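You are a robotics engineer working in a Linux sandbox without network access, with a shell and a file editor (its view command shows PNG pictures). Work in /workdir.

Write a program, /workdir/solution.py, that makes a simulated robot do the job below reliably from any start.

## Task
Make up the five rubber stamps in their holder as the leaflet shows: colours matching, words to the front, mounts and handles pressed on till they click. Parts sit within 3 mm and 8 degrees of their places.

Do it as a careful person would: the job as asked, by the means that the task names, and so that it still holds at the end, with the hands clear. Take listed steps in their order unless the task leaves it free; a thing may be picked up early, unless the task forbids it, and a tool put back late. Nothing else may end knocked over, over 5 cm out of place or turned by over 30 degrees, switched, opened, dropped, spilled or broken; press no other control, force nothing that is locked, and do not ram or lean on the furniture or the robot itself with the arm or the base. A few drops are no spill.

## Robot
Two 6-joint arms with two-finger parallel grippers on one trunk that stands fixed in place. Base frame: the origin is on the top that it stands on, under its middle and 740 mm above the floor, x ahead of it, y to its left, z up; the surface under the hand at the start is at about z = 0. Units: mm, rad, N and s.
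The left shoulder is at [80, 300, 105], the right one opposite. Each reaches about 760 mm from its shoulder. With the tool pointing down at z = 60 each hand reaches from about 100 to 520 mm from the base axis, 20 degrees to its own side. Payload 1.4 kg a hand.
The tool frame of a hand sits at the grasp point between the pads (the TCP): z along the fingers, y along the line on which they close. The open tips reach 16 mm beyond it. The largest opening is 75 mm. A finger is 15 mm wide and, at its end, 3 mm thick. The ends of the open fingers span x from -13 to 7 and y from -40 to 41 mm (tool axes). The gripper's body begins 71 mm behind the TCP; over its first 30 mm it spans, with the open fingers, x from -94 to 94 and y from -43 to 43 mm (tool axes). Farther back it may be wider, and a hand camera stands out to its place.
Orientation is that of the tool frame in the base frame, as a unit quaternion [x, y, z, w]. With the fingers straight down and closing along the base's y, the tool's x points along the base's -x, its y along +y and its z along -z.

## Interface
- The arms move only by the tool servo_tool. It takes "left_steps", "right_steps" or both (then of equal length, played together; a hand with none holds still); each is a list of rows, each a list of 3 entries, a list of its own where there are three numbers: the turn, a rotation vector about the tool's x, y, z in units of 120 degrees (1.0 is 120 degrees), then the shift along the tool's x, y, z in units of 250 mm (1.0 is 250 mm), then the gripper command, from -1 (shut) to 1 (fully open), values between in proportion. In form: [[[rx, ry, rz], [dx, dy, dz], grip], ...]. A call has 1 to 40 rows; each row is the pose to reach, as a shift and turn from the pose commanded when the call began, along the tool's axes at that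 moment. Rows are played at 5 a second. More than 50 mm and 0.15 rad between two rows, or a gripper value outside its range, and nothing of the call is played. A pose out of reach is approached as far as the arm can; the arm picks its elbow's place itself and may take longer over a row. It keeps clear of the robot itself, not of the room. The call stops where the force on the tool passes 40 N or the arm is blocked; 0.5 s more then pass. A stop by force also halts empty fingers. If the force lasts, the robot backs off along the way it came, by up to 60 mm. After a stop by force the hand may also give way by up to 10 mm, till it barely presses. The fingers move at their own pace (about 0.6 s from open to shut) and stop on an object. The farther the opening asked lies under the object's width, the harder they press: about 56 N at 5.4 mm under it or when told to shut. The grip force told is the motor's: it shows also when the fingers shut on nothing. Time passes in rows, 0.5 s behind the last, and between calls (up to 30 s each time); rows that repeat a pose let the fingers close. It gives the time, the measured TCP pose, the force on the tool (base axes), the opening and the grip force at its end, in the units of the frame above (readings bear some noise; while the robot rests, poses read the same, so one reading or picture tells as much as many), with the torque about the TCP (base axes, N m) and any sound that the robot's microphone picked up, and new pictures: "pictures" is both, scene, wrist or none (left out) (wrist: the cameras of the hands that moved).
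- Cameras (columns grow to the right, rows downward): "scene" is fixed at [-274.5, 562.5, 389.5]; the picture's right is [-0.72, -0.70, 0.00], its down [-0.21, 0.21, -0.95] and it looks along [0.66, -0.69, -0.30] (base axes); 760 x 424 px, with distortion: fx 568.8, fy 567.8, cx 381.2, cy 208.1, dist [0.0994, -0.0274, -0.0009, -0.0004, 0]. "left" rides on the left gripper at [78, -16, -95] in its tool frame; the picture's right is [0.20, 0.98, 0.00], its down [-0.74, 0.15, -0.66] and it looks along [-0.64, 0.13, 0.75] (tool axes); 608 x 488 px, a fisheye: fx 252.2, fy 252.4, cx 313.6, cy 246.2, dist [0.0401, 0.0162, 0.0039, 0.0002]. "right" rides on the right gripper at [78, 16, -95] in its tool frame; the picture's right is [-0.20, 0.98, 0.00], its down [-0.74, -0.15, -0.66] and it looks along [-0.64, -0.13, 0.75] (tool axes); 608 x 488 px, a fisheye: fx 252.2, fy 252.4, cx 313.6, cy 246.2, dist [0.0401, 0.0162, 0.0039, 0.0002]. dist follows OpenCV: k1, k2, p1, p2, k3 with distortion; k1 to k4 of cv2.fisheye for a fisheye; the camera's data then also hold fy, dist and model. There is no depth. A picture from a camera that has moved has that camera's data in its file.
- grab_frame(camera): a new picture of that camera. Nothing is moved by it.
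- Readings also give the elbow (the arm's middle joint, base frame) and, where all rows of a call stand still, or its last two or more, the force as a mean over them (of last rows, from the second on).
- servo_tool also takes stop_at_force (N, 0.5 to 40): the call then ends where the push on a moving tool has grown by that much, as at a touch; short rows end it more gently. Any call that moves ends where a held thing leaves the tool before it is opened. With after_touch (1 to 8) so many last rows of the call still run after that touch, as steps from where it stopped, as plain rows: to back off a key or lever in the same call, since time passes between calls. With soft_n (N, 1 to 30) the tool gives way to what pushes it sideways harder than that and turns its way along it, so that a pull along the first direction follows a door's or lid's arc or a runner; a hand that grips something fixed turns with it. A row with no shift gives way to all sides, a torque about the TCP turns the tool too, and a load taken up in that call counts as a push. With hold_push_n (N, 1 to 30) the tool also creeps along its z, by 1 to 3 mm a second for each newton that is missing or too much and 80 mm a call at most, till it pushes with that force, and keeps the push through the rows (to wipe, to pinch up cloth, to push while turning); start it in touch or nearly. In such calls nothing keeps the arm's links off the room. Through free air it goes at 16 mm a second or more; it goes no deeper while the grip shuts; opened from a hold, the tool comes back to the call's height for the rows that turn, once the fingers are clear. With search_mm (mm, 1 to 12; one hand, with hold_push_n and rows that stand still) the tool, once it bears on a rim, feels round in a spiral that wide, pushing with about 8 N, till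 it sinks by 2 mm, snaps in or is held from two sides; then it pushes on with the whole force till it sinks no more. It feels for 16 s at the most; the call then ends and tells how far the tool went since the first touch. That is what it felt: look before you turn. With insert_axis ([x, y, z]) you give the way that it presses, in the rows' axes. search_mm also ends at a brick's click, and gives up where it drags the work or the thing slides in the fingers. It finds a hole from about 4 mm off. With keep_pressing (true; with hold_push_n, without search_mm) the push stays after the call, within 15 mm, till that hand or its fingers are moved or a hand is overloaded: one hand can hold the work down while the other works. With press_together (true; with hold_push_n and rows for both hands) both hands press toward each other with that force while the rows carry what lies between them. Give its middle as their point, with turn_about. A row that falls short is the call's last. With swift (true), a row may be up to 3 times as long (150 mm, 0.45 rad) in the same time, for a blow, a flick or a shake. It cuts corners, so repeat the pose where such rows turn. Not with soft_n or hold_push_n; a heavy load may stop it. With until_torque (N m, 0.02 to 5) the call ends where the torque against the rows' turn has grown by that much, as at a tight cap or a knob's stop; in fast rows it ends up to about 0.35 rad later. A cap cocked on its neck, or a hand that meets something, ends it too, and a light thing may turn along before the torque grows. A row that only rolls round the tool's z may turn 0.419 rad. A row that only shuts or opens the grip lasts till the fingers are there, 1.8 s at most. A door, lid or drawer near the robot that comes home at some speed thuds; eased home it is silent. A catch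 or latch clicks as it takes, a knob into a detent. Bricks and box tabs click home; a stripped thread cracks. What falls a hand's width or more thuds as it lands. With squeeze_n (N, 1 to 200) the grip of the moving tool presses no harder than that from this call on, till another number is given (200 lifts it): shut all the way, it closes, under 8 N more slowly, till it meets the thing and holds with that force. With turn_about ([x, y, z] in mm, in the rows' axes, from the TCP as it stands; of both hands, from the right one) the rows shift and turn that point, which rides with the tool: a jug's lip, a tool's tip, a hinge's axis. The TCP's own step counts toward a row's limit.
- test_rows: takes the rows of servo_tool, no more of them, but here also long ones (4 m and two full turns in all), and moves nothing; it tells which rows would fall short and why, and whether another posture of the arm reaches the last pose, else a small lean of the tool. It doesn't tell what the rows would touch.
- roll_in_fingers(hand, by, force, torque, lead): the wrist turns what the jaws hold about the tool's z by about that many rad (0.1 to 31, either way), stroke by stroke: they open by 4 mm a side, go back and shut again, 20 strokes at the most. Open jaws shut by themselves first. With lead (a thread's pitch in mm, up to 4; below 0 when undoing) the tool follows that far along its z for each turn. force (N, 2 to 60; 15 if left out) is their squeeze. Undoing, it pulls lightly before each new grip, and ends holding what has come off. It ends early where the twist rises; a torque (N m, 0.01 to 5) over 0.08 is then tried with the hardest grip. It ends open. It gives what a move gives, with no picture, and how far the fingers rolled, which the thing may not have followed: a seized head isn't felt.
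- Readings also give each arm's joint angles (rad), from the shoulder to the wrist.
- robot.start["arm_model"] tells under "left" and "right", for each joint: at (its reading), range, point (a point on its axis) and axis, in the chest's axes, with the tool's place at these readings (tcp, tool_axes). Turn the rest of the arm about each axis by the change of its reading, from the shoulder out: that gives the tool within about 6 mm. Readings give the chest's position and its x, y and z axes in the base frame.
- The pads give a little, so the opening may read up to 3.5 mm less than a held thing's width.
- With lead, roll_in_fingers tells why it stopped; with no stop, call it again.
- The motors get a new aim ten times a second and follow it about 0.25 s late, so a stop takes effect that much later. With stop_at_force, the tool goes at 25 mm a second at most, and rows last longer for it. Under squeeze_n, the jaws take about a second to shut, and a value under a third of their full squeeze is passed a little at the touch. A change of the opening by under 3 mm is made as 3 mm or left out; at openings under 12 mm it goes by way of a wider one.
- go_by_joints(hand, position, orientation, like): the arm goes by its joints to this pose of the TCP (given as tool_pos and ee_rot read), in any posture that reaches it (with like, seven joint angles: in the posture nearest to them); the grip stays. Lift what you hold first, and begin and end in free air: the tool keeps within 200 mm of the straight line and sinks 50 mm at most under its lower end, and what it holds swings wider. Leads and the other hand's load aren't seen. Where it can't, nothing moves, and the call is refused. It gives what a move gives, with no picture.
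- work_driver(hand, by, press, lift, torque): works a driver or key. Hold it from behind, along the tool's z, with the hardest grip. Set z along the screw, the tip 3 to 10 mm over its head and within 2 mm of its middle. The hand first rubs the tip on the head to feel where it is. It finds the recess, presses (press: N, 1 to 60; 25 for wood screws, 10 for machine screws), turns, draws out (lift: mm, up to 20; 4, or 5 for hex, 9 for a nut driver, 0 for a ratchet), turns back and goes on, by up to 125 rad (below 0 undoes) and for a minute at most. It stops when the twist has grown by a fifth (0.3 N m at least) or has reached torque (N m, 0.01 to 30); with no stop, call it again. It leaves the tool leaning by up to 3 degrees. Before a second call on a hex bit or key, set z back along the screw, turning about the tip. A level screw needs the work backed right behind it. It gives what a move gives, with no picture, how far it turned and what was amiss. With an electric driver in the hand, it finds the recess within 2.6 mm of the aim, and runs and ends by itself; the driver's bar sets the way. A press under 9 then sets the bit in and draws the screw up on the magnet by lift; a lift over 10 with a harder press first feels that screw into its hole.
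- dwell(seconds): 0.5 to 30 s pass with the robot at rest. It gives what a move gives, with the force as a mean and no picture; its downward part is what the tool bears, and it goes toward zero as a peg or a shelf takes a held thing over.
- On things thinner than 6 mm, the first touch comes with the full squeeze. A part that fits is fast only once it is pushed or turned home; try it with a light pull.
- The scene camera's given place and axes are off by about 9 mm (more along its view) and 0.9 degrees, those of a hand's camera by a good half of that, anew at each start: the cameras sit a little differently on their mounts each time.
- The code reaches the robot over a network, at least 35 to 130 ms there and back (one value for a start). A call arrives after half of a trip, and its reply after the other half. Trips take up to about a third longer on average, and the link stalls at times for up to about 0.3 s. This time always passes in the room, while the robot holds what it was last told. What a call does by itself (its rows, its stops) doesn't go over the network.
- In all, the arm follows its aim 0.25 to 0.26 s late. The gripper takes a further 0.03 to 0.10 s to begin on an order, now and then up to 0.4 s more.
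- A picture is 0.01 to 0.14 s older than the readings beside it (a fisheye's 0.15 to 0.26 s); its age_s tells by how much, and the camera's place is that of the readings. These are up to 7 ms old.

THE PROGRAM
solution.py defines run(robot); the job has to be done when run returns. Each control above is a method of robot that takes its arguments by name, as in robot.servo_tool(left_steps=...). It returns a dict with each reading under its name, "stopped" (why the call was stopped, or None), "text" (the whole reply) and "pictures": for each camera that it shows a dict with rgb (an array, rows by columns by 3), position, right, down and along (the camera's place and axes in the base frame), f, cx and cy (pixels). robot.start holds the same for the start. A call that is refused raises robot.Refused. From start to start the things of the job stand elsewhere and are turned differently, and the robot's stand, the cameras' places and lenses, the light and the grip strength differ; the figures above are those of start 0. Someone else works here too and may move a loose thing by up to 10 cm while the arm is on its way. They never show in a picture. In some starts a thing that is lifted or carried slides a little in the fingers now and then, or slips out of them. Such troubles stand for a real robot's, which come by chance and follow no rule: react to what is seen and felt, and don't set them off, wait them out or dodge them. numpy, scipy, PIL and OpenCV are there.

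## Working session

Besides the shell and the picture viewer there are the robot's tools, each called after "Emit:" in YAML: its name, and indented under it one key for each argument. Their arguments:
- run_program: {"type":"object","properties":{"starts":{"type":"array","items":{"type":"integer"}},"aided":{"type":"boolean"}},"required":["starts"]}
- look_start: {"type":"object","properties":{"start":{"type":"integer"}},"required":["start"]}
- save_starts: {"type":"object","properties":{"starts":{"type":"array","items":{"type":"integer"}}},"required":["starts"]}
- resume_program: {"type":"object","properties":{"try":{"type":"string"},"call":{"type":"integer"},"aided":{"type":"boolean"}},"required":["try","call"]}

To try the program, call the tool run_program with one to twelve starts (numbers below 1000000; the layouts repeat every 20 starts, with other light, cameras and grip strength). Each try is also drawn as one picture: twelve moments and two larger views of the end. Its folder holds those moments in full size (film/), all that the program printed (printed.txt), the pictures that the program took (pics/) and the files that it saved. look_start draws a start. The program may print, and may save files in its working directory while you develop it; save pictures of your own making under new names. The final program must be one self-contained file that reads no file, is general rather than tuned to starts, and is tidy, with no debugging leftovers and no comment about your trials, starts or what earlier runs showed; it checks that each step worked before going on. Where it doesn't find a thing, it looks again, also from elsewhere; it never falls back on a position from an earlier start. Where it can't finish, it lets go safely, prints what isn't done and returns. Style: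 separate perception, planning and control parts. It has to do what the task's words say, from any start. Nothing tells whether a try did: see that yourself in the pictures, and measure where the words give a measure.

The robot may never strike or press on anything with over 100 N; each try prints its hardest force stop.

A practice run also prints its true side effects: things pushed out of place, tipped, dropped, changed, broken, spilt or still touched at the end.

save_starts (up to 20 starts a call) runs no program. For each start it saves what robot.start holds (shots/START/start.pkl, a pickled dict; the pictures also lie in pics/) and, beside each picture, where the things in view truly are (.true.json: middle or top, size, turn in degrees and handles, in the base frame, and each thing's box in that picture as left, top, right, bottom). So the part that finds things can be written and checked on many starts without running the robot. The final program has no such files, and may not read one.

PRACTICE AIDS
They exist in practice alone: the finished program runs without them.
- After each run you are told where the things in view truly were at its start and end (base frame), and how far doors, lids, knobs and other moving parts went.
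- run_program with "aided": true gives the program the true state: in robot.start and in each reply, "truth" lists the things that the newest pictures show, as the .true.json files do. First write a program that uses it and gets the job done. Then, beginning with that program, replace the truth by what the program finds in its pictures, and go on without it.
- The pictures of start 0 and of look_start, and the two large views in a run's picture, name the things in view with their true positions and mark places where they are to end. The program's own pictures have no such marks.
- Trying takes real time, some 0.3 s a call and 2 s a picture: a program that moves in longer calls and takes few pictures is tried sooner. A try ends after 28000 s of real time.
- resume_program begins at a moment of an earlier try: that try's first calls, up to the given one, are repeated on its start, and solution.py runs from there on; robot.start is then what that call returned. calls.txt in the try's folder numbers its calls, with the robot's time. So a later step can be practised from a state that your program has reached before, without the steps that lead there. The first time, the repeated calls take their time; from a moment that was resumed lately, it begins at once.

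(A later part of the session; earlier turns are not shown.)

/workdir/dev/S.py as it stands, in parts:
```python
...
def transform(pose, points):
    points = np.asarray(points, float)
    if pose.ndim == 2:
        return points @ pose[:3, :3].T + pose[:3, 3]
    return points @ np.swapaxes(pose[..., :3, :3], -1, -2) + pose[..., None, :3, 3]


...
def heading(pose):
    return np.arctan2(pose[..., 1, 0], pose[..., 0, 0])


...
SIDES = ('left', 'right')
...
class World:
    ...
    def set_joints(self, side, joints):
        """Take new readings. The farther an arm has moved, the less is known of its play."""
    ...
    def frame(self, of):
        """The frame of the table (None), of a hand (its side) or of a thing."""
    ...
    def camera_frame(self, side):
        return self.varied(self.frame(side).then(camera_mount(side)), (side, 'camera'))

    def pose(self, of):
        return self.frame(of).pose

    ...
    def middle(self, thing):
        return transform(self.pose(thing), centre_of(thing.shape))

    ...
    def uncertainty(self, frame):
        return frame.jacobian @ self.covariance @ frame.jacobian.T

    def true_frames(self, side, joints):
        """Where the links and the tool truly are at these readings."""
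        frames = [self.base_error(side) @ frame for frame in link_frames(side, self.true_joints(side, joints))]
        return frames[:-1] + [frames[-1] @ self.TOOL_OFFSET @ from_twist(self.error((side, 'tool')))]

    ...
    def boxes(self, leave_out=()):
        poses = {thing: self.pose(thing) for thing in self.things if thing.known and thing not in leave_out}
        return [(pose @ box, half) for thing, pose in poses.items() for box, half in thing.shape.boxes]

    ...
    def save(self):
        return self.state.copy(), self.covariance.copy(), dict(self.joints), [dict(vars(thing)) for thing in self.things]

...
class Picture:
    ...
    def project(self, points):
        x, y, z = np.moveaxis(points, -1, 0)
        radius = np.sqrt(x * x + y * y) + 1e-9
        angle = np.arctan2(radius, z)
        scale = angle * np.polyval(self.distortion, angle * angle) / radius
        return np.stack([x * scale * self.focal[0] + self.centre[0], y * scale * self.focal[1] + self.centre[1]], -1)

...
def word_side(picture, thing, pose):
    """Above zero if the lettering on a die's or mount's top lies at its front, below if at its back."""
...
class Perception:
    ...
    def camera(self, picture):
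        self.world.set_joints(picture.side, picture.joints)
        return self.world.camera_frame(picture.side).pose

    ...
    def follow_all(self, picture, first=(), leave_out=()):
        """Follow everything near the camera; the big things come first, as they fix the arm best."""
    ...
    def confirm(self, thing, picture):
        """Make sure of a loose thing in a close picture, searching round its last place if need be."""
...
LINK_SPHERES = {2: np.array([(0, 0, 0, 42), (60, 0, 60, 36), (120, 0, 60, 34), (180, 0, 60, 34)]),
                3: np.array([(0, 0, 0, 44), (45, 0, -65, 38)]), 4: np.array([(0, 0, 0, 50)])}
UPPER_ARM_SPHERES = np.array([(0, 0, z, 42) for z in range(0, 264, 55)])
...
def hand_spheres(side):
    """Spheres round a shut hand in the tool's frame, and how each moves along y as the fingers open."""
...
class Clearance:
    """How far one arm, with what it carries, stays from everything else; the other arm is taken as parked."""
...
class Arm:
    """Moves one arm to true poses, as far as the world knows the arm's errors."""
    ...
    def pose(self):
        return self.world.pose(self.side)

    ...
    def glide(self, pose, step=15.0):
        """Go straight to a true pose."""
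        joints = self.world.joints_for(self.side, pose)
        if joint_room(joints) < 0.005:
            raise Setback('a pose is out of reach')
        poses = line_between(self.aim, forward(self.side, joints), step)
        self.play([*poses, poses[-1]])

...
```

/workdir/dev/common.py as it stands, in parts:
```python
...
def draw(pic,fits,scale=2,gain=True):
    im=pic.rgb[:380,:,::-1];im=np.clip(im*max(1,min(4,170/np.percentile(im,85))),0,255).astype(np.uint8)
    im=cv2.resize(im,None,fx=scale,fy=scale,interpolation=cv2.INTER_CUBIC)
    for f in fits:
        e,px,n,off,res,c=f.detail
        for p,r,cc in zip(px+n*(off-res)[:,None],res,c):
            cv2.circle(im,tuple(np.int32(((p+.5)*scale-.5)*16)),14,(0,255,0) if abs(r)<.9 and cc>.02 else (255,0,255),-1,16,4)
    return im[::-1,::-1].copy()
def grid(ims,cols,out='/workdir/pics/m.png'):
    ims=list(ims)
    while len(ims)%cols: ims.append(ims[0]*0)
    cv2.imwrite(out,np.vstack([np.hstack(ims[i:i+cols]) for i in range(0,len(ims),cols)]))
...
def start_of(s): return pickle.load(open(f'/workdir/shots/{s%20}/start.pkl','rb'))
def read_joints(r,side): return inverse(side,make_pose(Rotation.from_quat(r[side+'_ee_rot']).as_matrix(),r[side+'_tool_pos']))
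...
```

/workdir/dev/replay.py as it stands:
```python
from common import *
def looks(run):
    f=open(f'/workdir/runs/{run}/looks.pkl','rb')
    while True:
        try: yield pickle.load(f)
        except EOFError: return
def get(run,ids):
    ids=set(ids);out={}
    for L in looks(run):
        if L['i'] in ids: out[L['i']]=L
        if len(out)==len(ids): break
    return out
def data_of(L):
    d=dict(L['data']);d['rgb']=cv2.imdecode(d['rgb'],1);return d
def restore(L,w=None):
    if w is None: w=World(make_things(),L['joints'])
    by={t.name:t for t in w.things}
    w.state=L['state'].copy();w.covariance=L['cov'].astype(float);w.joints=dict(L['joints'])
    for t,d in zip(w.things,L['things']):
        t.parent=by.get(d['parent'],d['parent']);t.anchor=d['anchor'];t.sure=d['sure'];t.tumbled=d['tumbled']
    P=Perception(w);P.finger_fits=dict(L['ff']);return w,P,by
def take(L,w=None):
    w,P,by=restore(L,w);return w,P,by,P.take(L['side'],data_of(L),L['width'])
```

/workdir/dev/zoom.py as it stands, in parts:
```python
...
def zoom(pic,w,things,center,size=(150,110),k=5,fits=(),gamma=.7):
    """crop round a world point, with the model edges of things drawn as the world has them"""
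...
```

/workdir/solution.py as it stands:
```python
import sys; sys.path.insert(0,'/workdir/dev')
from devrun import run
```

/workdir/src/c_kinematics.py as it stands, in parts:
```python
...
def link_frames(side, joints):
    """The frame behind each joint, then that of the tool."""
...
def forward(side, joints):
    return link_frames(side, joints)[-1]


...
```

View /workdir/runs/015_start1/film.png

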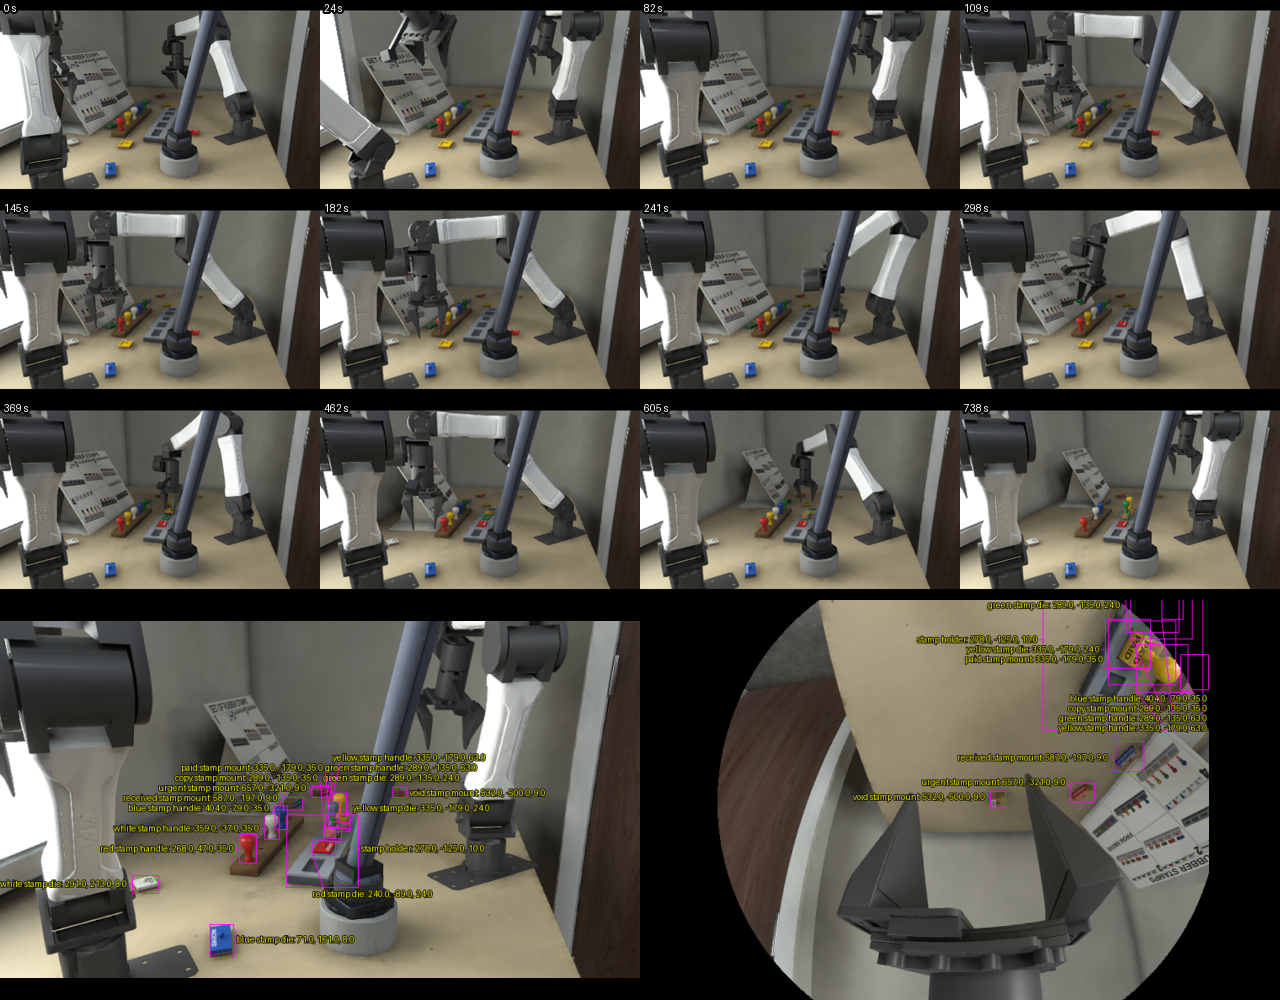

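```bash
cd /workdir/runs/015_start1; sed -n 1,16p log.txt | cut -c1-220; echo ...; grep -n "call " log.txt | grep -v "^.*==" | head -20 | cut -c1-200; grep -n -A12 "== white die" log.txt | head -16 | cut -c1-200;  ls film; cd /workdir/runs/015_start8; grep -A48 "== red mount" log.txt | head -52 | cut -c1-150
```

```text
survey leaflet 2.48 [546.  72.] -45 [('left', [-0.9, 0.0, 0.3, -4.3, -1.0, 1.4]), ('right', [0.1, -0.1, -0.1, 4.2, -1.0, -2.0])] {'left': 8, 'right': 7}
== blue die call 43 t 0 real 71
  look 13 l view<locate H:43/52 db:42/42 R:20/20 L:22/34 dw:27/27 hr:30/34
  look 14 r pick db:31/34 R:55/57 dy:29/32 hr:29/31
  grip right [ 70. 164.  21.] lean 0 w 26.0 hold [ 0.  -0.  21.4] room 0.23
  look 15 r grip db:22/34 H:34/42 R:24/26 dw:19/19 hr:28/31
  !! SETBACK blue die the fingers did not get round it
== blue die call 61 t 112 real 88
  look 16 l view<locate H:50/60 db:42/42 R:20/20 L:22/34 dw:27/27 hr:32/35
  look 17 r pick db:33/36 R:50/55 dy:36/36 hr:23/25
  grip right [ 71. 164.  21.] lean 0 w 26.0 hold [ 0.   0.  21.4] room 0.24
  look 18 r grip db:36/36 H:30/36 R:22/27 dw:16/16 hr:23/25
  !! SETBACK blue die the fingers did not get round it
== blue die call 80 t 147 real 102
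  look 19 l view<locate H:50/61 db:42/42 R:19/19 L:23/34 dw:27/27 hr:24/27
  look 20 r pick db:32/35 R:54/56 dy:36/36 hr:25/27
...
75:   call 220 servo_tool None ['the left forearm leant on something, up to 5 N']
138:   call 325 servo_tool None ['heard: snap']
156:   call 356 servo_tool None ['heard: snap']
181:   call 384 servo_tool None ['heard: snap']
198:   call 413 servo_tool None ['heard: snap']
74:== white die call 215 t 0 real 211
75-   call 220 servo_tool None ['the left forearm leant on something, up to 5 N']
76-  look 43 l view<locate dw:3/16 L:5/18
77-  look 44 l pick dw:13/33 R:46/60 db:49/49 hr:41/46 hy:25/25
78-  !! SETBACK white die no hand can take it
79:== white die call 222 t 0 real 222
80-  !! SETBACK white die no hand can take it
81:== white die call 222 t 0 real 222
82-  !! SETBACK white die no hand can take it
83:== white die call 222 t 0 real 222
84-  !! SETBACK white die no hand can take it
85-== blue die call 222 t 0 real 223
86-  look 45 l view<locate H:45/54 db:41/42 R:11/20 L:6/34 hr:16/36
87-  look 46 r pick db:36/36 R:18/53 hr:12/23
88-  grip right [ 71. 164.  21.] lean 0 w 26.0 hold [-0.   0.  21.4] room 0.23
89-  look 47 r grip db:35/36 H:24/29 R:13/29 hr:14/23
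00_0s.png
01_24s.png
02_82s.png
03_109s.png
04_145s.png
05_182s.png
06_241s.png
07_298s.png
08_369s.png
09_462s.png
10_605s.png
11_738s.png
== red mount call 296 t 0 real 298
  look 57 r view<locate mr:73/86 my:56/79 mw:51/60
  look 58 r pick mr:84/90 R:39/43 L:15/17 my:26/54 mw:31/33 hb:17/17 hg:44/52
  grip right [ 400. -576.   22.] lean 7 w 50.0 hold [ 0.  -1.3 22.2] room 0.31
  look 59 r grip mr:86/90 R:39/39 my:31/51 mw:22/23 hg:37/45
  gripped 49.0 inhand [-0.1  0.6  0.3  0.  -0.   0. ]
  look 60 r check_hold<check_hold mr:57/63 H:136/164 R:66/67 L:10/14 dr:18/28 dg:31/36 dy:38/39 dw:22/29 mb:82/113 hb:54/54 hr:49/52 hw:35/37
    before [-3.1 -1.8 42.3  0.1  0.6 -0.1] after [-2.9 -4.4 44.9 -0.4  0.2 -0.2] inhand [-0.3 -2.1  2.8 -0.5 -0.4 -0.2] w 49.0
  look 61 r check_hold<check_hold mr:56/64 H:106/158 R:85/85 db:15/22 dg:33/36 dy:38/39 dw:24/29 mb:86/113 hb:50/50 hr:49/52 hg:39/42 hw:17/22
    before [-0.  -0.4  8.7  0.1 -0.2  0.4] after [ 0.8 -0.6  8.8 -0.  -0.5  0.3] inhand [-0.3 -2.4  3.  -0.7 -0.6 -0.3] w 49.0
      321 [ 0.5  0.8  8.5  0.3  0.1 -0.3] F [0.9 0.5 7.6] 
      322 [-0.   0.4  8.4  0.2  0.1 -0. ] F [ 0.5 -0.8  8.3] 
      323 [-0.4 -0.7  4.   0.2  0.2 -0.1] F [0.9 0.3 5.1] 
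      324 [ 0.5 -0.5  4.1 -0.  -0.  -0.3] F [0.7 0.3 7. ] 
      325 [-0.9  0.7  8.9  0.6  0.1 -0.1] F [0.4 0.2 8.8] 
      326 [-0.8 -0.1  8.7  0.4  0.2 -0.1] F [-0.2 -0.9  7.1] 
  look 62 r check_hold<check_hold mr:53/63 H:102/158 R:84/85 db:14/22 dr:3/18 dg:33/36 dy:38/39 dw:26/29 mb:85/113 hb:50/50 hr:50/52 hg:40/42 hw:19/24
    before [-0.   0.8  9.  -0.  -0.  -0. ] after [ 0.4  0.4  9.  -0.1 -0.3 -0.3] inhand [-0.2 -2.5  3.  -0.8 -0.9 -0.6] w 49.0
      331 [-1.1  1.6  8.9  0.9  0.5  0.1] F [0.8 0.2 7.6] 
      332 [-0.  -0.7  4.6  0.3  0.1 -0.3] F [1.  0.  5.2] 
      333 [ 0.   0.7  8.9  0.3  0.3 -0.2] F [ 1.1 -0.3  8.1] 
      334 [ 1.   0.7  8.8  0.3  0.2 -0.2] F [1.6 0.6 8.7] 
      335 [-0.8 -0.8  4.3  0.1  0.1  0. ] F [-0.1  1.8  5.4] 
      336 [ 1.  -0.6  8.7  0.3  0.4 -0.1] F [0.2 0.3 8.9] 
      337 [-0.9  0.3  8.9  0.5  0.1  0. ] F [ 1.4 -0.3  7.4] 
      338 [ 1.  -2.2  8.6  0.2  0.1  0.1] F [ 2.  -0.6  8.8] 
      339 [0.  1.4 8.8 0.3 0.2 0.2] F [1.4 0.4 8.2] 
  look 63 r check_hold<check_hold mr:53/63 H:113/159 R:82/85 db:13/22 dr:5/18 dg:33/36 dy:38/39 dw:25/29 mb:83/113 hb:52/52 hr:50/52 hg:40/42 hw:23/24
    before [ 0.5  0.1 10.4  0.3  0.1 -0.1] after [ 0.8 -0.3 10.1  0.1 -0.5 -0.5] inhand [-0.  -2.4  3.  -1.  -1.3 -1.1] w 49.0
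      344 [-0.4  0.9  8.4  0.7  0.1 -0.3] F [ 0.8 -1.2  9.2] 
      345 [-0.3 -1.   4.   0.  -0.1 -0.3] F [1.3 0.  5.5] 
      346 [ 0.3  0.   8.9  0.4  0.1 -0.2] F [0.9 0.8 8.6] 
      347 [-1.3  1.2  8.8  0.4  0.1 -0.1] F [ 0.7 -0.7  9.3] 
      348 [ 1.5 -0.6  3.9  0.  -0.2 -0.2] F [1.6 1.5 7.6] 
      349 [-1.4  0.1  8.5  0.3  0.2 -0.1] F [ 1.  -0.6  9.9] 
      350 [ 0.1  0.8  8.6  0.  -0.1  0.1] F [ 0.5  0.3 10.6] 
      351 [1.8 0.7 8.5 0.  0.  0.1] F [ 1.6  0.5 10.7] 
      352 [ 1.6 -1.1  8.7  0.2 -0.2 -0. ] F [-0.5 -0.5  9. ] 
      353 [-0.5 -1.6  4.2  0.  -0.1 -0.5] F [0.8 0.9 6.7] 
      354 [ 0.4  1.6  8.2  0.3 -0.  -0.2] F [1.2 0.8 9.2] 
      355 [-2.  -0.9  8.8  0.1  0.1  0. ] F [ 1.3 -0.8  8.2] 
      356 [ 0.1 -2.2  3.9 -0.2 -0.2 -0.1] F [0.9 0.3 6.2] 
      357 [ 1.9  1.9  8.5  0.1 -0.2 -0. ] F [0.5 0.9 9.2] 
  !! SETBACK red mount it does not go in
  look 64 r check_hold<check_hold mr:55/63 H:68/94 R:42/43 L:1/15 dr:24/42 dg:19/29 mb:28/42 hr:51/53 hy:19/29
    before [  20.3 -122.8   17.    -0.6   -0.6   89.1] after [  21.1 -123.5   16.7   -1.2   -0.7   89.1] inhand [ 0.  -2.4  2.9 -1.2 -1.  -1. ] w 49.0
      365 [  20.6 -128.   -21.2   -0.8    0.3   89.3] F [-0.6  0.3  5. ] 
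  let_go None [ 184.7 -169.7    3.1] clicks 0
== red mount call 369 t 736 real 391
  look 65 r pick H:72/95 mr:64/78 R:50/50 L:4/15 dr:28/42 dg:28/36 hr:52/54 hy:24/37
  grip right [ 184. -168.   21.] lean 0 w 50.0 hold [ 0.   0.  21.4] room 0.58
  look 66 r grip mr:79/90 H:66/85 R:41/41 L:0/15 dr:21/42 dg:29/36 hr:46/48 hy:7/13
```

```bash
cd /workdir/runs/015_start1; sed -n 50,62p calls.txt | cut -c1-260; sed -n 215,223p calls.txt | cut -c1-200; cd /workdir/dev; python - <<'EOF'
from common import *
R='/workdir/runs/015_start1/'
grid([cv2.resize(cv2.imread(R+'v%03d.jpg'%i),(760,475)) for i in (15,38,43,44)],2)
EOF
```

```text
50 97.5 s servo_tool
51 98.6 s dwell
52 98.6 s grab_frame
53 100.2 s servo_tool
54 101.1 s servo_tool
55 102.2 s dwell
56 102.2 s grab_frame
57 103.4 s servo_tool
58 104.7 s servo_tool
59 109.1 s servo_tool
60 110.4 s servo_tool
61 111.6 s servo_tool
62 117.2 s servo_tool
215 383.2 s grab_frame
216 386.2 s servo_tool
217 388.8 s servo_tool
218 389.9 s dwell
219 389.9 s grab_frame
220 397.8 s servo_tool
221 398.8 s dwell
222 398.8 s grab_frame
223 403.2 s servo_tool
```

View /workdir/pics/m.png

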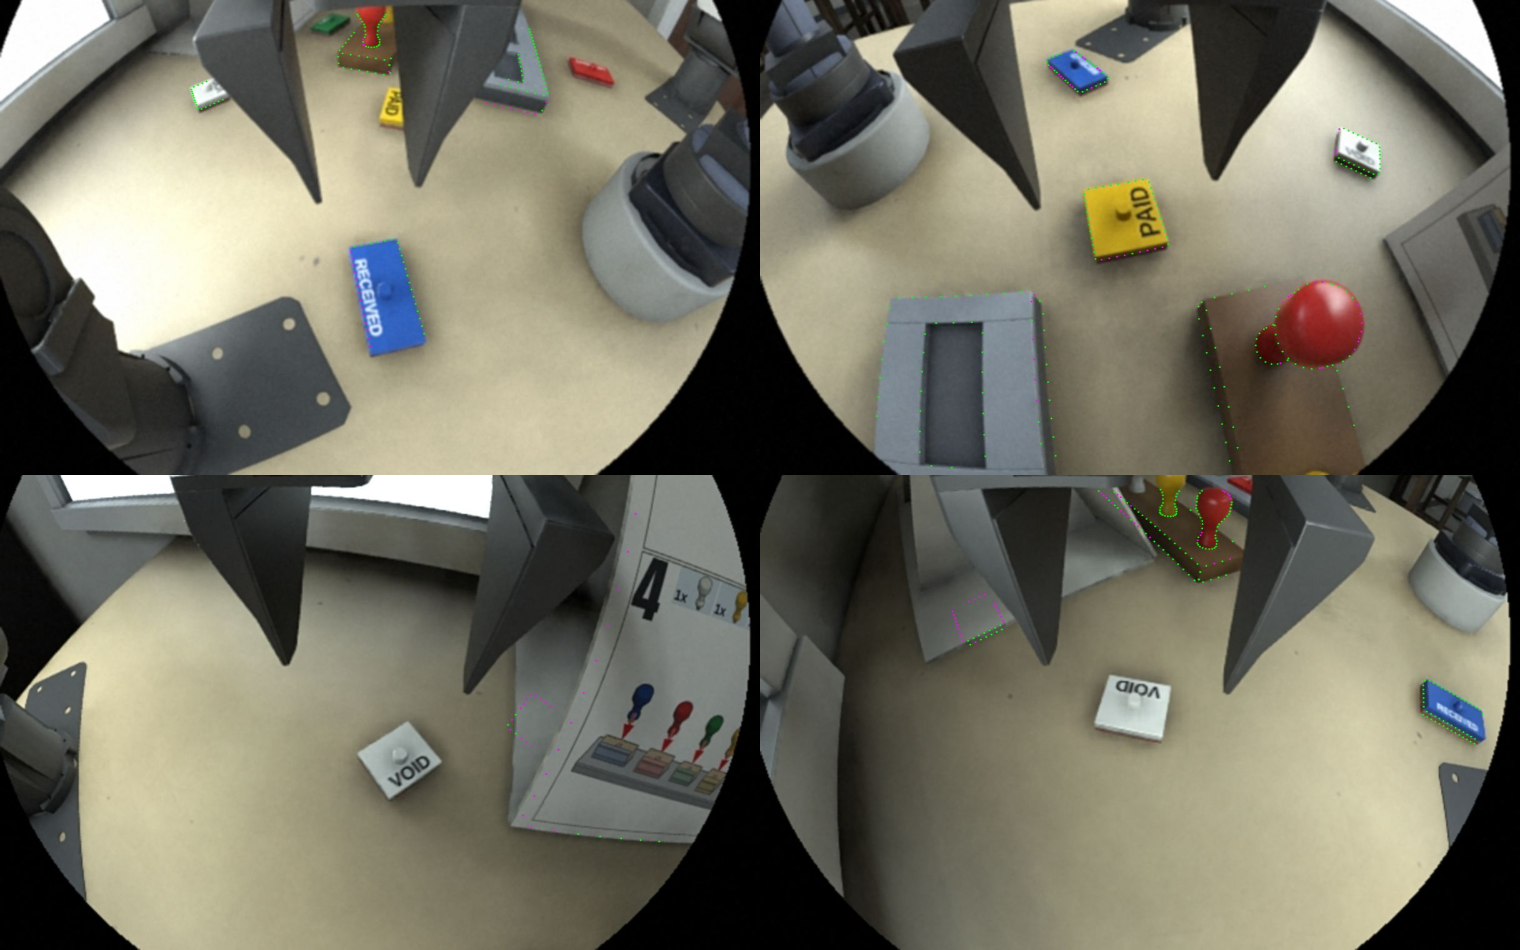

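```bash
cd /workdir/dev; cat > t21.py <<'EOF'
from replay import *
def wire(im,pic,w,thing,col,scale=2):
    cam=inv(w.camera_frame(pic.side).pose)
    for box,half in thing.shape.boxes[:3]:
        M=cam@w.pose(thing)@box
        for ax in range(3):
            for a,b in product((-1,1),(-1,1)):
                p=np.zeros((30,3));p[:,ax]=np.linspace(-1,1,30);p[:,(ax+1)%3]=a;p[:,(ax+2)%3]=b
                px=pic.project(transform(M,p*half));px=np.c_[im.shape[1]-1-px[:,0]*scale,im.shape[0]-1-px[:,1]*scale]
                cv2.polylines(im,[np.int32(px)],False,col,1)
if __name__=='__main__':
  ims=[]
  for i,L in get('015_start1',(0,1,9,43)).items():
    w,P,by,pic=take(L)
    if i<13:
        L2=get('015_start1',(13,))[13];w,P,by=restore(L2);w.set_joints(pic.side,pic.joints)
    im=draw(pic,[]);wire(im,pic,w,by['leaflet'],(0,0,255));ims.append(cv2.resize(im,(760,475),interpolation=cv2.INTER_AREA));print(i,w.pose(by['leaflet'])[:3,3],heading(w.pose(by['leaflet']))/DEG,np.sqrt(np.diag(w.uncertainty(w.frame(by['leaflet']))))[:3])
  grid(ims,2)
  for i,L in get('015_start1',(43,44)).items():
    w,P,by,pic=take(L);t=by['white die'];print(i,w.pose(t)[:3,3],heading(w.pose(t))/DEG,t.sure)
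    sv=w.save();print({k.name:v for k,v in P.follow_all(pic,[by['holder'],t]).items() if v},word_side(pic,t,inv(P.camera(pic))@w.pose(t)));w.restore(sv)
    print(P.confirm(t,pic),w.pose(t)[:3,3],heading(w.pose(t))/DEG,getattr(t,'outcomes',0))
    print('gap',Clearance(w,'left').at(w.joints['left'][None],75),w.joints['left']/DEG)
EOF
python t21.py
```

```text
0 [478.04   3.87   0.23] -45.09664917726134 [1.52 1.48 0.26]
1 [478.04   3.87   0.23] -45.09664917726134 [1.52 1.48 0.26]
9 [478.04   3.87   0.23] -45.09664917726134 [1.52 1.48 0.26]
43 [478.84   4.15   0.4 ] -45.008327931877226 [1.44 1.39 0.24]
43 [292.45 217.18  -0.03] 5.336591073241972 False
{'white die': 6.4, 'leaflet': -5.799999999999999} 3.3828532695770264
True [294.62 215.03  -0.  ] -84.36708888412663 [10, 3, -3, -1]
gap (array([27.8]), array([62.44])) [ -5.27   2.36 114.27  67.55  91.17 -57.82]
44 [294.62 215.03  -0.  ] -84.36708889151055 True
{'white die': 3.400000000000002, 'rack': 10.0, 'blue die': 19.6, 'red handle': 13.400000000000002, 'yellow handle': 10.0} -0.7757677435874939
True [434.73 209.58  -0.  ] -36.40975019413137 [16, 13, 11, 2]
gap (array([24.91]), array([44.02])) [-26.39   6.11 114.48  64.62  91.37  54.93]
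```

View /workdir/pics/m.png

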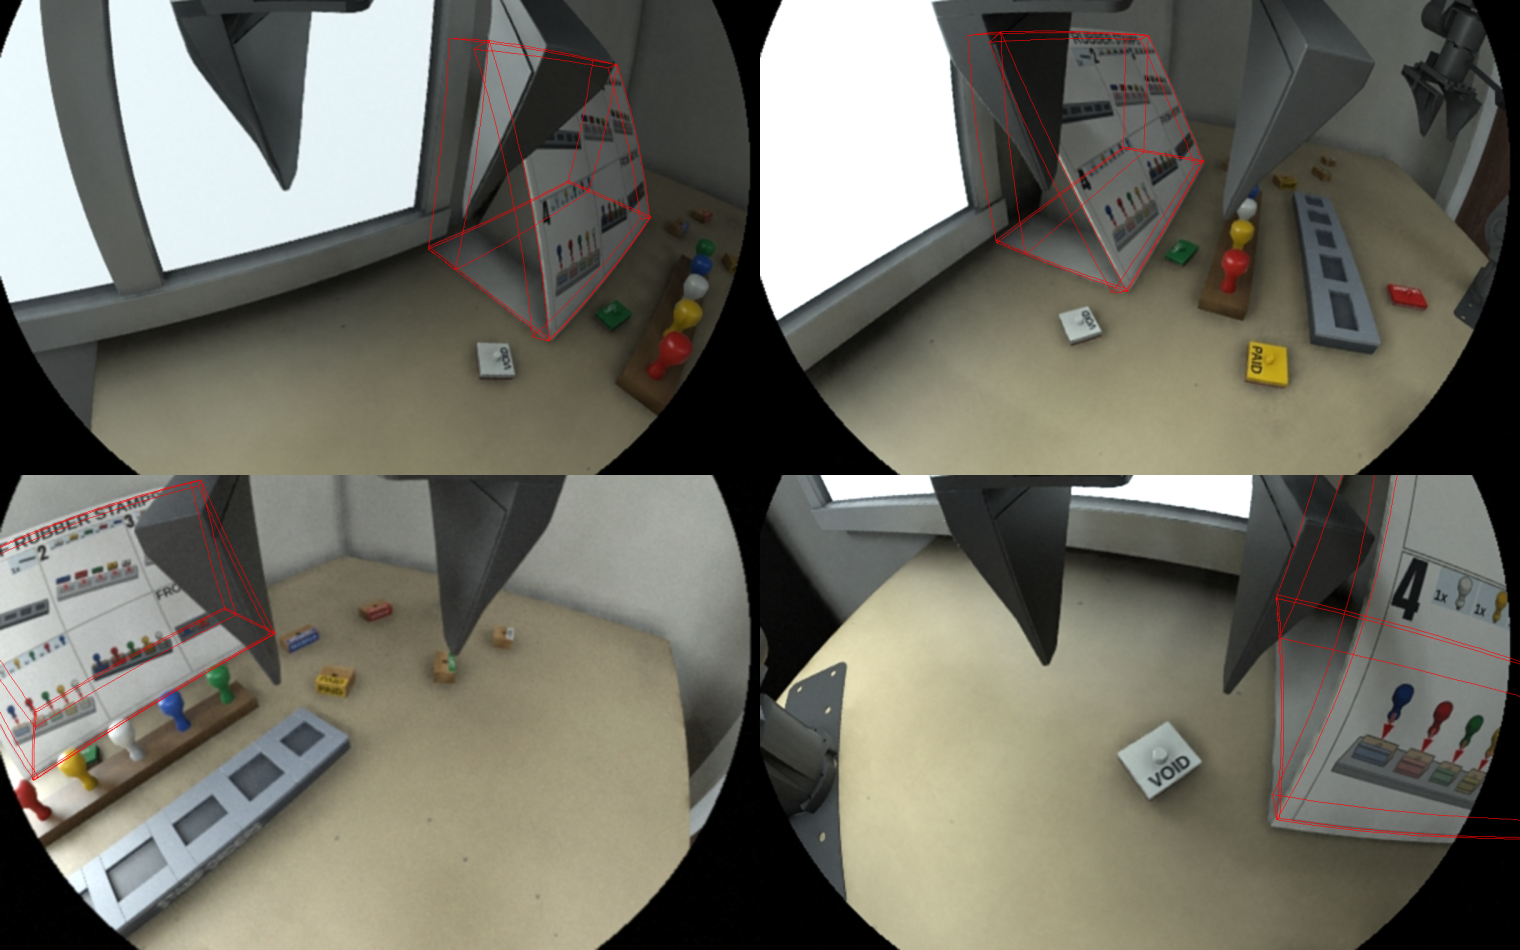

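```bash
cd /workdir/dev; cat > t22.py <<'EOF'
from replay import *
from zoom import zoom
Ls=get('015_start1',(15,43,44))
w,P,by=restore(Ls[44]);a=Ls[43]['joints']['left'];b=Ls[44]['joints']['left']
C=Clearance(w,'left');q=np.linspace(a,b,12);print(C.at(q,75)[0])
F=w.true_frames('left',q);print(F[3][:,:3,3].round().T,F[5][:,:3,3].round().T,transform(F[6],np.array([[84,-16,-101.]]))[:,0].round().T)
print(transform(w.pose(by['leaflet']),np.array([(-210,0,0),(-210,141,265),(-210,193,0)])))
w,P,by=restore(Ls[15]);print(w.pose('right')[:3,3],w.pose(by['blue die'])[:3,3],forward('right',w.joints['right'])[:3,3],w.joints['right']/DEG)
w,P,by,pic=take(Ls[43]);t=by['white die'];P.follow_all(pic,[by['holder'],t]);f=pic.fits[t];print(f.matched,f.seen)
a=zoom(pic,w,[t],w.middle(t),(90,70),8)
w,P,by,pic=take(get('015_start8',[61])[61]);t=by['red mount'];b=zoom(pic,w,[t],w.middle(t),(144,112),5)
grid([a,b],2)
EOF
python t22.py; cat ../runs/015_start1/printed.txt | head -5; ls ../runs/015_start1 | grep -v jpg
```

```text
[27.86 24.76 23.36 18.4  22.24 25.39 22.3  15.71 20.13 30.67 27.28 25.66]
[[317. 317. 317. 316. 315. 314. 312. 311. 308. 306. 303. 300.]
 [274. 265. 255. 246. 236. 227. 218. 208. 199. 190. 180. 171.]
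 [316. 314. 313. 311. 309. 307. 306. 304. 302. 300. 299. 297.]] [[317. 317. 317. 316. 315. 314. 312. 310. 308. 305. 302. 299.]
 [275. 265. 256. 246. 237. 228. 218. 209. 200. 190. 181. 172.]
 [242. 240. 239. 237. 235. 233. 232. 230. 228. 226. 225. 223.]] [[248. 227. 209. 196. 188. 185. 188. 196. 208. 225. 245. 267.]
 [166. 174. 185. 200. 217. 235. 253. 269. 282. 292. 297. 298.]
 [179. 177. 175. 174. 172. 171. 169. 168. 166. 165. 163. 161.]]
[[330.45 152.55  -2.53]
 [431.32 258.52 259.58]
 [466.98 288.9   -6.38]]
[104.76 156.28  71.79] [ 70.48 164.19  -0.01] [ 90.5 173.6  74. ] [ 81.38  40.62  61.33  73.01  90.87 100.12]
16 16
blue die: the fingers did not get round it
blue die: the fingers did not get round it
blue die: the fingers did not get round it
blue die: the fingers did not get round it
white die: no hand can take it
calls.txt
film
film.png
log.txt
looks.pkl
pics
printed.txt
solution.py
```

View /workdir/pics/m.png

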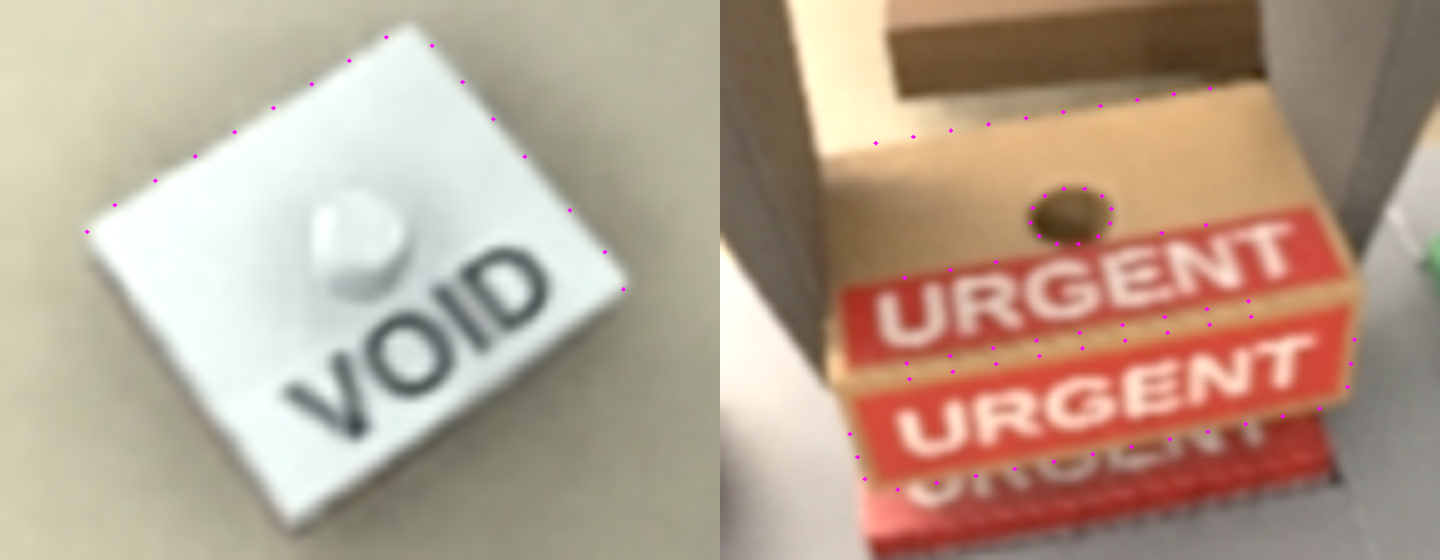

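```bash
cd /workdir/dev; cat am.py | head -20; cat > t23.py <<'EOF'
from common import *
ims=[]
for s in (0,5):
    st=start_of(s);d=st['pictures']['scene'];im=cv2.resize(d['rgb'][...,::-1],None,fx=2,fy=2,interpolation=cv2.INTER_CUBIC);im=(255*(im/255.)**.6).astype('u1')
    R=np.array([d['right'],d['down'],d['along']]);K=np.array([[d['f'],0,d['cx']],[0,d['fy'],d['cy']],[0,0,1]])
    for side in SIDES:
        F=link_frames(side,read_joints(st,side));h=hand_spheres(side)[0]
        for i,sp in [(1,UPPER_ARM_SPHERES),*LINK_SPHERES.items(),(6,h[h[:,3]>0])]:
            c=(transform(F[i],sp[:,:3])-d['position'])@R.T;px=cv2.projectPoints(c,np.zeros(3),np.zeros(3),K,np.array(d['dist']))[0][:,0]
            for p,z,r in zip(px,c[:,2],sp[:,3]): cv2.circle(im,tuple(np.int32(p*2)),int(2*r*d['f']/z),(0,0,255),1)
    ims.append(im)
grid(ims[:1],1)
EOF
python t23.py; cat > exp5.py <<'EOF'
from replay import *
def run(robot):
    L=get('015_start1',[14])[14];w,P,by=restore(L);arm=Arm(robot,'right',w)
    class Spy:
        Refused=robot.Refused
        def servo_tool(s,**a):
            r=robot.test_rows(**a);print('TEST',r['text'],[k for k in r]);r=robot.servo_tool(**a);print([l for l in r['text'].split('\n') if not l.startswith(('left_','chest'))],r['stopped']);return r
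    arm.robot=Spy();print(arm.pose()[:3,3])
    P=arm.pose();P[:3,3]=(70,164,40);arm.glide(P);print(arm.pose()[:3,3])
EOF
printf "import sys; sys.path.insert(0,'/workdir/dev')\nfrom exp5 import run\n" > /workdir/solution.py
```

```text
import pickle,numpy as np
from scipy.spatial.transform import Rotation as Rot
np.set_printoptions(precision=2,suppress=True,linewidth=200)
def fk(m,q):
    R=np.eye(3);p=np.zeros(3);pts=[];ax=[]
    for i in range(7):
        a=np.array(m['axis'][i]);c=np.array(m['point'][i])
        pts.append(R@c+p);ax.append(R@a)
        if not a.any(): continue
        Ri=Rot.from_rotvec(a/np.linalg.norm(a)*(q[i]-m['at'][i])).as_matrix()
        p=p+R@(c-Ri@c);R=R@Ri
    return R@np.array(m['tool_axes']).T,R@np.array(m['tcp'])+p,np.array(pts),np.array(ax)
for s in (0,3,13):
    st=pickle.load(open(f'shots/{s}/start.pkl','rb'))
    for h in('left','right'):
        m=st['arm_model'][h]
        R,p,pts,ax=fk(m,[0,0,0,np.pi/2,np.pi/2,np.pi/2,0])
        print(s,h,p,R.ravel());print(pts.ravel());print(ax.ravel())
```

View /workdir/pics/m.png

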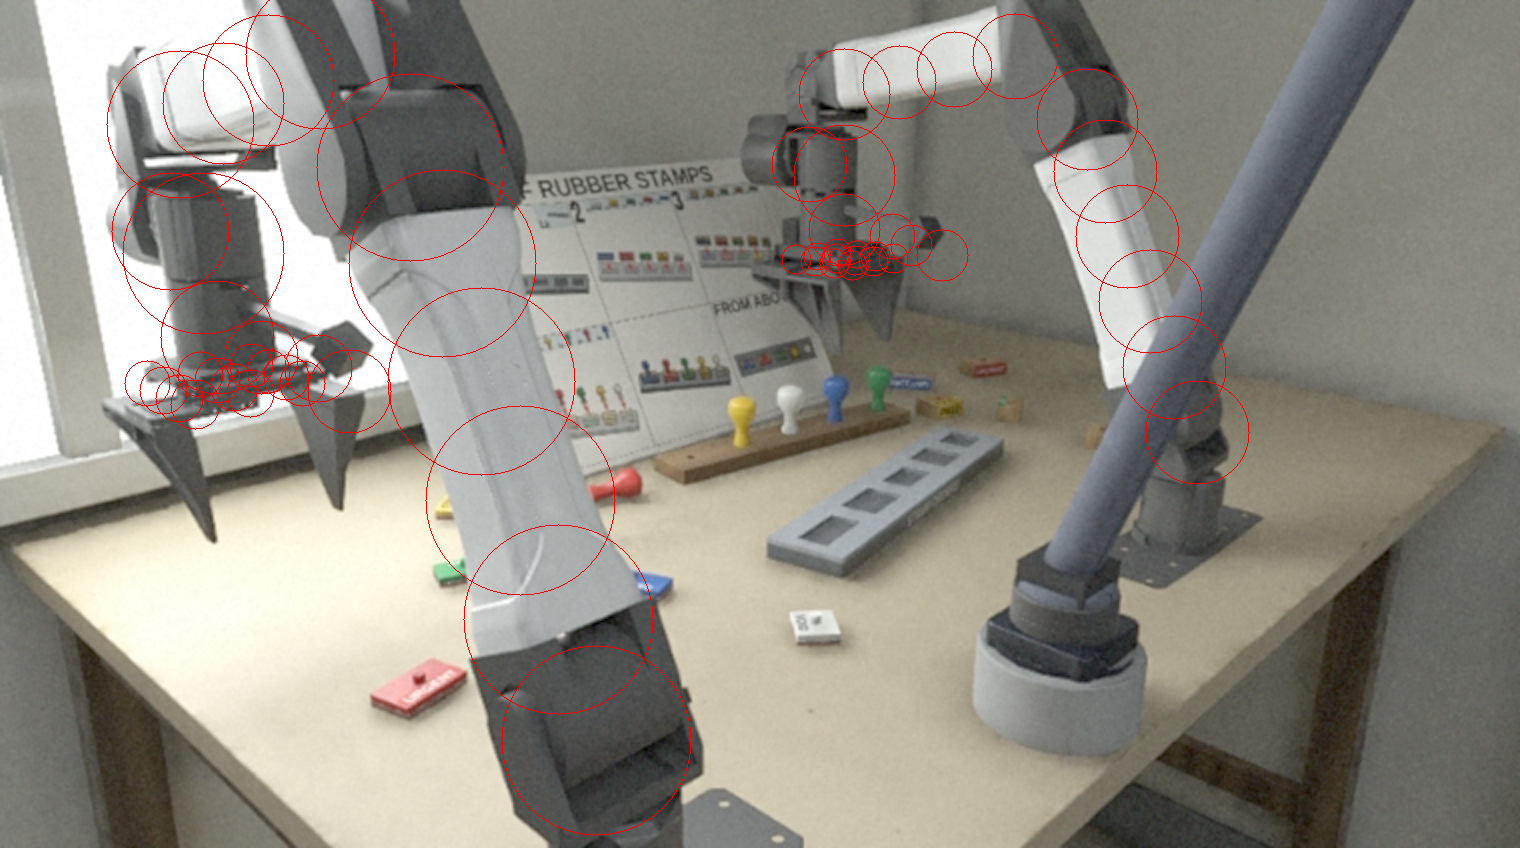

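Emit:
resume_program:
  try: "015_start1"
  call: 51

```text
start 1: the program ran to its end; ended at 100 s after 2 calls; force stops 0; side effects: none; picture: runs/016_start1/film.png
truly, at the start (base frame, mm): stamp holder middle [278.0, -125.0, 10.0], turned -44.0 degrees; blue stamp die middle [71.0, 161.0, 8.0], turned 164.0 degrees; red stamp die middle [153.0, -158.0, 8.0], turned 45.0 degrees; green stamp die middle [360.0, 64.0, 8.0], turned 122.0 degrees; yellow stamp die middle [185.0, 75.0, 8.0], turned 139.0 degrees; white stamp die middle [291.0, 213.0, 8.0], turned 5.0 degrees; received stamp mount middle [587.0, -197.0, 9.0], turned -53.0 degrees; blue stamp handle middle [406.0, -77.0, 35.0], turned -46.0 degrees; urgent stamp mount middle [657.0, -321.0, 9.0], turned -63.0 degrees; red stamp handle middle [277.0, 57.0, 35.0], turned -46.0 degrees; copy stamp mount middle [479.0, -391.0, 9.0], turned -16.0 degrees; green stamp handle middle [449.0, -121.0, 35.0], turned -46.0 degrees; paid stamp mount middle [475.0, -253.0, 9.0], turned -111.0 degrees; yellow stamp handle middle [320.0, 12.0, 35.0], turned -46.0 degrees; void stamp mount middle [532.0, -500.0, 9.0], turned -29.0 degrees; white stamp handle middle [363.0, -32.0, 35.0], turned -46.0 degrees
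truly, at the end (base frame, mm): stamp holder middle [278.0, -125.0, 10.0], turned -44.0 degrees; blue stamp die middle [71.0, 161.0, 8.0], turned 164.0 degrees; red stamp die middle [153.0, -158.0, 8.0], turned 45.0 degrees; green stamp die middle [360.0, 64.0, 8.0], turned 122.0 degrees; yellow stamp die middle [185.0, 75.0, 8.0], turned 139.0 degrees; white stamp die middle [291.0, 213.0, 8.0], turned 5.0 degrees; received stamp mount middle [587.0, -197.0, 9.0], turned -53.0 degrees; blue stamp handle middle [406.0, -77.0, 35.0], turned -46.0 degrees; urgent stamp mount middle [657.0, -321.0, 9.0], turned -63.0 degrees; red stamp handle middle [277.0, 57.0, 35.0], turned -46.0 degrees; green stamp handle middle [449.0, -121.0, 35.0], turned -46.0 degrees; paid stamp mount middle [475.0, -253.0, 9.0], turned -111.0 degrees; yellow stamp handle middle [320.0, 12.0, 35.0], turned -46.0 degrees; void stamp mount middle [532.0, -500.0, 9.0], turned -29.0 degrees; white stamp handle middle [363.0, -32.0, 35.0], turned -46.0 degrees; handle block middle [363.0, -32.0, 8.0], turned -46.0 degrees
[103.71 157.24  72.67]
TEST right hand would fall short: row 1, 2, 3, 4, 5 (row 1: the arm would meet the robot's body; short by 12.0 mm and 0.0 rad; no clear posture reaches the last pose from here) ['stopped', 'text', 'right hand would fall short', 'pictures']
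['time: 99.5', 'right_tool_pos: [91.8, 173.2, 74.4]', 'right_ee_rot: [0.164, 0.985, 0.044, 0.005]', 'right_ft_force: [-0.3, -0.7, 0.1]', 'right_wrist_torque: [0.0, 0.02, -0.02]', 'right_gripper_width: 75.0', 'right_grip_force: 0.1', 'right_joint angles: [1.415, 0.709, 0.0, 1.07, 1.278, 1.581, 1.745]', 'right_elbow: [90.2, -110.2, 305.0]', "right hand out of reach, approached as far as the arm can: row 1 (row 1: the arm would meet the robot's body; short by 12.0 mm and 0.0 rad)", "right joints allow a turn about the tool's z of: [0.175, -0.349]"] None
[103.71 157.24  72.67]
```

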